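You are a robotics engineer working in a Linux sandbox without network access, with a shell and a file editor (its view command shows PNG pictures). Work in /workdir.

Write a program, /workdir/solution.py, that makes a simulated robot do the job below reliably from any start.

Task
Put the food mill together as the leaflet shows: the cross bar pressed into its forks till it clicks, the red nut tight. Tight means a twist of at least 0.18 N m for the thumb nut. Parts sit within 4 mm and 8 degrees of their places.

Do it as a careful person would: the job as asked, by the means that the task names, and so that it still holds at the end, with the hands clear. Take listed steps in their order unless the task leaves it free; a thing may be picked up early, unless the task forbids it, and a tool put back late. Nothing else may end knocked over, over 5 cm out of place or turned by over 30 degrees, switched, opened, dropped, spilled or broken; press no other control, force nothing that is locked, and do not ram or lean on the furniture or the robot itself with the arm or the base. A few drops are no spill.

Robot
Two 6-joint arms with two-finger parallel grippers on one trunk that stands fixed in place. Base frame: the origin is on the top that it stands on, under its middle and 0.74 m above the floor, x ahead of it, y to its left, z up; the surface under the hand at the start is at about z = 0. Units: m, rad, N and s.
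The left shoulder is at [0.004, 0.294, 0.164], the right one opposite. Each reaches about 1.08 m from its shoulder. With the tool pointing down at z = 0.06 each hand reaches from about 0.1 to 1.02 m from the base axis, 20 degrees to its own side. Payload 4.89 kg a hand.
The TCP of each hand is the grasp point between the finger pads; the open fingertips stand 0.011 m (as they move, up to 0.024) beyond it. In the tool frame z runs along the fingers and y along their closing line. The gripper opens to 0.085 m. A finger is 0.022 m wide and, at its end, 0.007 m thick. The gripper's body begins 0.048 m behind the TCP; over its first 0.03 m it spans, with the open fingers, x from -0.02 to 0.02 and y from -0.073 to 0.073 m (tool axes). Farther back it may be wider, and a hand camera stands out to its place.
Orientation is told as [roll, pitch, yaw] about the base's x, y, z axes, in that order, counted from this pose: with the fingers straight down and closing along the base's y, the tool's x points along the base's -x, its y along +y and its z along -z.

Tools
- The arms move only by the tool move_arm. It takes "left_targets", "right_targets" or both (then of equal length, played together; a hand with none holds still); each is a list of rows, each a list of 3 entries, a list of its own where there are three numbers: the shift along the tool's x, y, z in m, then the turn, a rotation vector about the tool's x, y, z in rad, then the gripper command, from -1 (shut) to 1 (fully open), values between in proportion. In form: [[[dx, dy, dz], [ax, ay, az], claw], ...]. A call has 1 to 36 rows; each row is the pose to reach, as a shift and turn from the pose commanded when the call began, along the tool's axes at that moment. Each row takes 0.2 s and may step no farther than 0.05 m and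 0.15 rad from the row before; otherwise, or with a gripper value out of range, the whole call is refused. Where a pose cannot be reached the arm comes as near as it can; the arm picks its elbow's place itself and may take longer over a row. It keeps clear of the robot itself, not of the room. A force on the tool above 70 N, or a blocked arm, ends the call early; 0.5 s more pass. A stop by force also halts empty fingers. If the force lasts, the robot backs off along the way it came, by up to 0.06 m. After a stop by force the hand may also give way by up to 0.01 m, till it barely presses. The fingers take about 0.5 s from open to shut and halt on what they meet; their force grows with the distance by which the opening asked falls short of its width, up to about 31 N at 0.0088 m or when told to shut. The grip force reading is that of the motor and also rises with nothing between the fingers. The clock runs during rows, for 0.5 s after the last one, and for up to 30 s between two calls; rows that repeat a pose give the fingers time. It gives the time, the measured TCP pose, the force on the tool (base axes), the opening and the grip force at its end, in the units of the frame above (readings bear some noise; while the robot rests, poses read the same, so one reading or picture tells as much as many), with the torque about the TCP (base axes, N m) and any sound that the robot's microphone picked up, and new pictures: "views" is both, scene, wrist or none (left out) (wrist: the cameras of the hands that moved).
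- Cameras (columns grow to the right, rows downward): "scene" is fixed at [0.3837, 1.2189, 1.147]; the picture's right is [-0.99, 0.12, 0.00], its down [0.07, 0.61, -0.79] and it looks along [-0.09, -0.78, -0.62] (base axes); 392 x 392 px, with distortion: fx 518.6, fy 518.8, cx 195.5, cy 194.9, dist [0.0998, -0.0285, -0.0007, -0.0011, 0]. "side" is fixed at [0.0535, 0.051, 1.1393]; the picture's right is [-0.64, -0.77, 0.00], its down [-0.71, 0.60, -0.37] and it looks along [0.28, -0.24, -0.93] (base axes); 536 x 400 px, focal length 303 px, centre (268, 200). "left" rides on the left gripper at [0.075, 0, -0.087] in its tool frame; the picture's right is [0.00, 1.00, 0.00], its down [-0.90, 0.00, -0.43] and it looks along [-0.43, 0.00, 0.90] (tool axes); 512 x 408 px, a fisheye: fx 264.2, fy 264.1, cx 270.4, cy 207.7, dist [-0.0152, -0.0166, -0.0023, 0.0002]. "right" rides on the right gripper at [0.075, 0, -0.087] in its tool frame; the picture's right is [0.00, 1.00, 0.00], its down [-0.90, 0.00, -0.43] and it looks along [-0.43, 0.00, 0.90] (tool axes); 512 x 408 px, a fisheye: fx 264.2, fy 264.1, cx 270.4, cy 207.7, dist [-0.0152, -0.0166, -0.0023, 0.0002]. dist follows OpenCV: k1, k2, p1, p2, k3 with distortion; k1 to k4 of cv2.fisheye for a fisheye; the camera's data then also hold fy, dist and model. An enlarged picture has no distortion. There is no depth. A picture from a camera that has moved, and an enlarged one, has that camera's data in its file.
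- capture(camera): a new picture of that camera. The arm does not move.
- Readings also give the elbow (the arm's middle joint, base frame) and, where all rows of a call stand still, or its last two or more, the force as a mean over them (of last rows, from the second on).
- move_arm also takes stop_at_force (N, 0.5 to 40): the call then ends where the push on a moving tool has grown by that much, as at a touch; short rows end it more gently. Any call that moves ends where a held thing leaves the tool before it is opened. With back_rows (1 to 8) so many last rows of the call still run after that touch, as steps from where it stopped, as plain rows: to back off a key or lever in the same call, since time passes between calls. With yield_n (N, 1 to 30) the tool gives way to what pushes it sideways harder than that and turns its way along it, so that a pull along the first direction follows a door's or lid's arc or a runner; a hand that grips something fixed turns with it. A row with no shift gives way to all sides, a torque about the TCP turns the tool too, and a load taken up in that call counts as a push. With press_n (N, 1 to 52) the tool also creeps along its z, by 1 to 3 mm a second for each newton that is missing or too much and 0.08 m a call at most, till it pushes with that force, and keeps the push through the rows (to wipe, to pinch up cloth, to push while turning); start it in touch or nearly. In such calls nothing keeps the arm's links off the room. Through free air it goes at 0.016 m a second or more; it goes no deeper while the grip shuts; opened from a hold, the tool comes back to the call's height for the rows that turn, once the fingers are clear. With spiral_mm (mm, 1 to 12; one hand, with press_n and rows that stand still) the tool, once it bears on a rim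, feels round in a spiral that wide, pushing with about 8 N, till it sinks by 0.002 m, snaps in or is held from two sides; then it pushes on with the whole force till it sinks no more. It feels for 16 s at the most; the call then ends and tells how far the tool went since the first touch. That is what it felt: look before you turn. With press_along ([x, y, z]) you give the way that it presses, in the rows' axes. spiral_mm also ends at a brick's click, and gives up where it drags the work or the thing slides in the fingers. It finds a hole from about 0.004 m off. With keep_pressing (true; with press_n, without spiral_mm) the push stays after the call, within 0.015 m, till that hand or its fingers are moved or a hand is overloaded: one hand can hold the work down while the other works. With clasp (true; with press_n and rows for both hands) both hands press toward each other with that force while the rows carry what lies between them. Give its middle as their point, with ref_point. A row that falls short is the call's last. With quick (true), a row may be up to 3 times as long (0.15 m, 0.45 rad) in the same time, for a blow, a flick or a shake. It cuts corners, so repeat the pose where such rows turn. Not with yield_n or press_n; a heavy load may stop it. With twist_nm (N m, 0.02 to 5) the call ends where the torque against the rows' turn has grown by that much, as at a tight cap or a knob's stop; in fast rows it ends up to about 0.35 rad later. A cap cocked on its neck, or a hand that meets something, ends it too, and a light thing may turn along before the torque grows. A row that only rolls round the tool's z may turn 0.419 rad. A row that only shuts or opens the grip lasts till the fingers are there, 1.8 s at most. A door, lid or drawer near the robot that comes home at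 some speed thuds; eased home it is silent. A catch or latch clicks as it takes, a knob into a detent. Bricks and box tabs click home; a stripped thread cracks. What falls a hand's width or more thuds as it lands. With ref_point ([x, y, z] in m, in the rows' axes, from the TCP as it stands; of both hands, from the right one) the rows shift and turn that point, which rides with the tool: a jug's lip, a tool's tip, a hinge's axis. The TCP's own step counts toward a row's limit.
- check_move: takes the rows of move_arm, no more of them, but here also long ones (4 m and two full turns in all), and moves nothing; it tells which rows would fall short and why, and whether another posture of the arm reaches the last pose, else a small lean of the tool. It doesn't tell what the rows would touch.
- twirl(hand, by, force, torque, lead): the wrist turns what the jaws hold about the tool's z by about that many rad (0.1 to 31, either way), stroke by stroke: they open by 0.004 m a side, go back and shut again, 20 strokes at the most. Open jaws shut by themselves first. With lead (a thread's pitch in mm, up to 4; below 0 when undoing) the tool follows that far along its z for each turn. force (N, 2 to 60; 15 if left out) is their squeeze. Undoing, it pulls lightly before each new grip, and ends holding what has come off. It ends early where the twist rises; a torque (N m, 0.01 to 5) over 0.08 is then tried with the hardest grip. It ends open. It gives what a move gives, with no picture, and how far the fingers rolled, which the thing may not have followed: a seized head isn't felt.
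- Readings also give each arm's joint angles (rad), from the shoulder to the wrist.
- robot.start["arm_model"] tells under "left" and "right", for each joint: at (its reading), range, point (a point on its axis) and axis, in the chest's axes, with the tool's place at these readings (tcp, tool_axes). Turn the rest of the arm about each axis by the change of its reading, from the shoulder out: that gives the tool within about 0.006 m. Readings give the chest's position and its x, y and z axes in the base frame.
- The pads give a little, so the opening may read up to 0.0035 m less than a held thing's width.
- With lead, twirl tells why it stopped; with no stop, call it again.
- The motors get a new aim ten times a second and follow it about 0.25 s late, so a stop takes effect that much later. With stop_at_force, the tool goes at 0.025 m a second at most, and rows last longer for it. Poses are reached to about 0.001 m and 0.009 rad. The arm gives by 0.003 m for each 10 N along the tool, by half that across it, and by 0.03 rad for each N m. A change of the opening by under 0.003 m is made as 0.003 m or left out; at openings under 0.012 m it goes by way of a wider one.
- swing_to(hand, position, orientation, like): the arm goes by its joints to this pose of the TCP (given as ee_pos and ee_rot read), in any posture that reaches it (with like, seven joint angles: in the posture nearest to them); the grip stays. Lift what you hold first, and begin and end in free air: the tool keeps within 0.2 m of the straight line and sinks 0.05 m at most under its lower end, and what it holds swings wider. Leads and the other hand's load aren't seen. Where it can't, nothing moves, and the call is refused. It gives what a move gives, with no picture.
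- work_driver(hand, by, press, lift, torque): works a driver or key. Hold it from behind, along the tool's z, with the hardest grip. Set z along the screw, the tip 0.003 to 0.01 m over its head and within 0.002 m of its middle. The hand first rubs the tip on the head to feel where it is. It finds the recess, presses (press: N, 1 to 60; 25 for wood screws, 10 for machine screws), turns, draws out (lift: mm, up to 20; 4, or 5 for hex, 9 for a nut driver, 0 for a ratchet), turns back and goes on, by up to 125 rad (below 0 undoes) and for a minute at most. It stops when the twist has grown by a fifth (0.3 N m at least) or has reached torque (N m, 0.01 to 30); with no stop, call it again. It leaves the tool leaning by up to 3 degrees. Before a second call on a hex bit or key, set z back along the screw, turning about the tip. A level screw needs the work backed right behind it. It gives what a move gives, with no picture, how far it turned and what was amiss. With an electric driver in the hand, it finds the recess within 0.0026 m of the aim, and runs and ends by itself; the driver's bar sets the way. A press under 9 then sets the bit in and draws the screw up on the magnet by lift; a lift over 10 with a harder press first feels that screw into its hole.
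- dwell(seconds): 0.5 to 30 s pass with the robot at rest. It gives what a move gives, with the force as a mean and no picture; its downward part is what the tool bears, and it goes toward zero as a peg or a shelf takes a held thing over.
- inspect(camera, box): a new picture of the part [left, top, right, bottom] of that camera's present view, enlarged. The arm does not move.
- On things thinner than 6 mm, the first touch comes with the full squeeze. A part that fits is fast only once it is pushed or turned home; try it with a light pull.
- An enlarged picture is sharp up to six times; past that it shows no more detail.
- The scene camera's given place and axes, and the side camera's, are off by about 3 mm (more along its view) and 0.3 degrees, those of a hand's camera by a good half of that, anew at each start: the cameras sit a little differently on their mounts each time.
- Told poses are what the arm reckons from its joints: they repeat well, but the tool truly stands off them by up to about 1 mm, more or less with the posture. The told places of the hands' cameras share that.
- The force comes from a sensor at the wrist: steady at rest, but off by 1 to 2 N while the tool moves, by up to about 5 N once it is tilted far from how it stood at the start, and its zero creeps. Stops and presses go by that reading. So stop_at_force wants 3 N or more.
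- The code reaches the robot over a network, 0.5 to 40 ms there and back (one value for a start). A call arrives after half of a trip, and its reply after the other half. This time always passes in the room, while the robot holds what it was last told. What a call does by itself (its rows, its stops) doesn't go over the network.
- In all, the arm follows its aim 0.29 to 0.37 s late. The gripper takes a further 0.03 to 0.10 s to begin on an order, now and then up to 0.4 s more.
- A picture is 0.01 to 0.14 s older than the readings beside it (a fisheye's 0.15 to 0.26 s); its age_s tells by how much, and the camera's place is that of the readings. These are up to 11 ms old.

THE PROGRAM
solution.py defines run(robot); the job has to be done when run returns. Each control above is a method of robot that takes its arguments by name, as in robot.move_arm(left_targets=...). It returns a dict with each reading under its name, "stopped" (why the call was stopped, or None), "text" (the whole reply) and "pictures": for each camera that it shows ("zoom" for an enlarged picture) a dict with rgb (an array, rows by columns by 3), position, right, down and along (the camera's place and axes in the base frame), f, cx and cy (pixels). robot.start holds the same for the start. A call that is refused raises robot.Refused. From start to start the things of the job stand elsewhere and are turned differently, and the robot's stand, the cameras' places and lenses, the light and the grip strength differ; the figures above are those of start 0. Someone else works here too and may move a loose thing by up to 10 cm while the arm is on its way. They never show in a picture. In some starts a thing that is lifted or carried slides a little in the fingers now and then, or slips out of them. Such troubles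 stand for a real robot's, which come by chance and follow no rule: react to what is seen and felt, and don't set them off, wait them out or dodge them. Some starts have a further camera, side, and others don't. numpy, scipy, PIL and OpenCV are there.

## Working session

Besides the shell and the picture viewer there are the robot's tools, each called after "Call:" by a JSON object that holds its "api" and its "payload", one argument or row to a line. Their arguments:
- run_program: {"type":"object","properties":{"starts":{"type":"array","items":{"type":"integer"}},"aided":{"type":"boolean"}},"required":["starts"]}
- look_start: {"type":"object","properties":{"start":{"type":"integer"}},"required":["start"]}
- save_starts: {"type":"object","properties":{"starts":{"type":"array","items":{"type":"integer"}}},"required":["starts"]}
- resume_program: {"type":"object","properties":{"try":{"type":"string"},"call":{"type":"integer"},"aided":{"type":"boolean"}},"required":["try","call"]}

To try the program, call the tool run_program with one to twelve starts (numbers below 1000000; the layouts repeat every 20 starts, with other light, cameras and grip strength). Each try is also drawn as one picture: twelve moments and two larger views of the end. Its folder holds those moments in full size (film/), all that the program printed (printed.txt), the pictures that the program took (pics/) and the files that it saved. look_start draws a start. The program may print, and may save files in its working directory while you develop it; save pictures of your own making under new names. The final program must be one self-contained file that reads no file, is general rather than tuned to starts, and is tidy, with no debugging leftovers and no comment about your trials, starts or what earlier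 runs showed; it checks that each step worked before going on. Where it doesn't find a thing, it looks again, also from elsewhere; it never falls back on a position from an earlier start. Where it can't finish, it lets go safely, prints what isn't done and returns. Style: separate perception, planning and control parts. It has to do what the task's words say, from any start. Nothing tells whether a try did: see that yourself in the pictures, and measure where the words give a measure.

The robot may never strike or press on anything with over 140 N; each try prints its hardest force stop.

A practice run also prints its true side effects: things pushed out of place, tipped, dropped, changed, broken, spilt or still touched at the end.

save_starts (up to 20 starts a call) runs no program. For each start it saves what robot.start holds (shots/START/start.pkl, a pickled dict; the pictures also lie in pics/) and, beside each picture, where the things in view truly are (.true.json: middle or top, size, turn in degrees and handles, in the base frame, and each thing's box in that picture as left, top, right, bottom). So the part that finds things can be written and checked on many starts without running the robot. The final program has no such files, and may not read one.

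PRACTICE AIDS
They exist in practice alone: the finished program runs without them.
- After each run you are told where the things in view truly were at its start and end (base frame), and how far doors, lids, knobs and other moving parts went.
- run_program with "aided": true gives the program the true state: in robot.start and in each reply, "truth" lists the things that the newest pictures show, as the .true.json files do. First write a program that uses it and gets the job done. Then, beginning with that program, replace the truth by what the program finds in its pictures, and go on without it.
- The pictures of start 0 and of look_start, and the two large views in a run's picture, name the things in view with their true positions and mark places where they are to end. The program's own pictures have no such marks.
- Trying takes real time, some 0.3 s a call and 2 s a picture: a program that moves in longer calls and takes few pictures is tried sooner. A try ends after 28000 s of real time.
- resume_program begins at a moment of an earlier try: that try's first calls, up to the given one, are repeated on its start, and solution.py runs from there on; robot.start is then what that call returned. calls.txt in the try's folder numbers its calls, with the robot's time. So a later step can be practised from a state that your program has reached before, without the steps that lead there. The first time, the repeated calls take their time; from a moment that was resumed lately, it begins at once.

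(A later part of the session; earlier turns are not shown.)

View /workdir/pics/m.png

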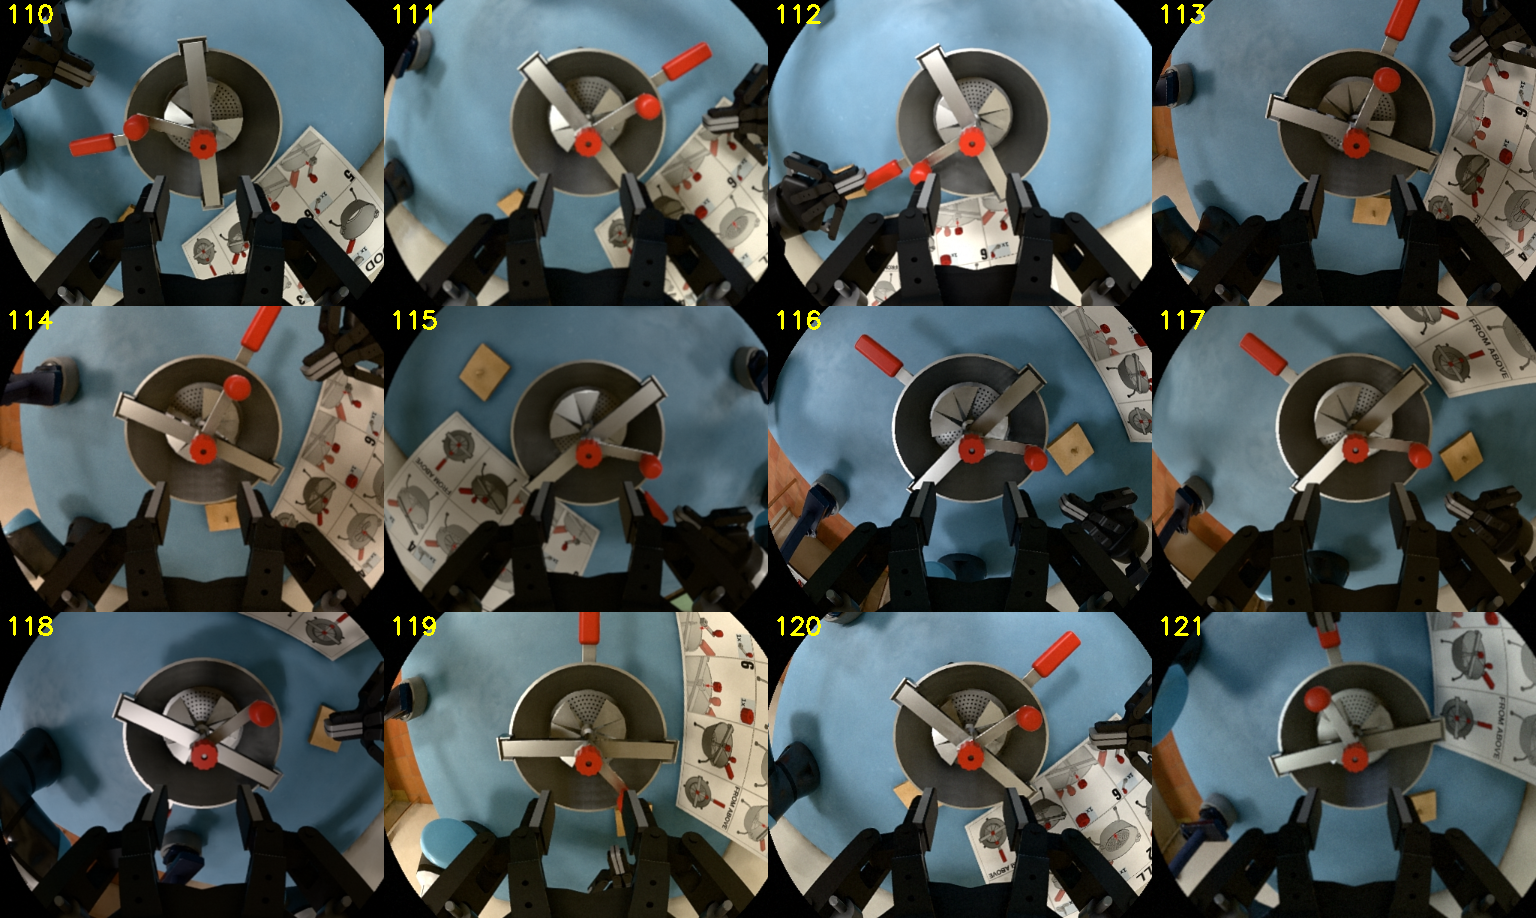

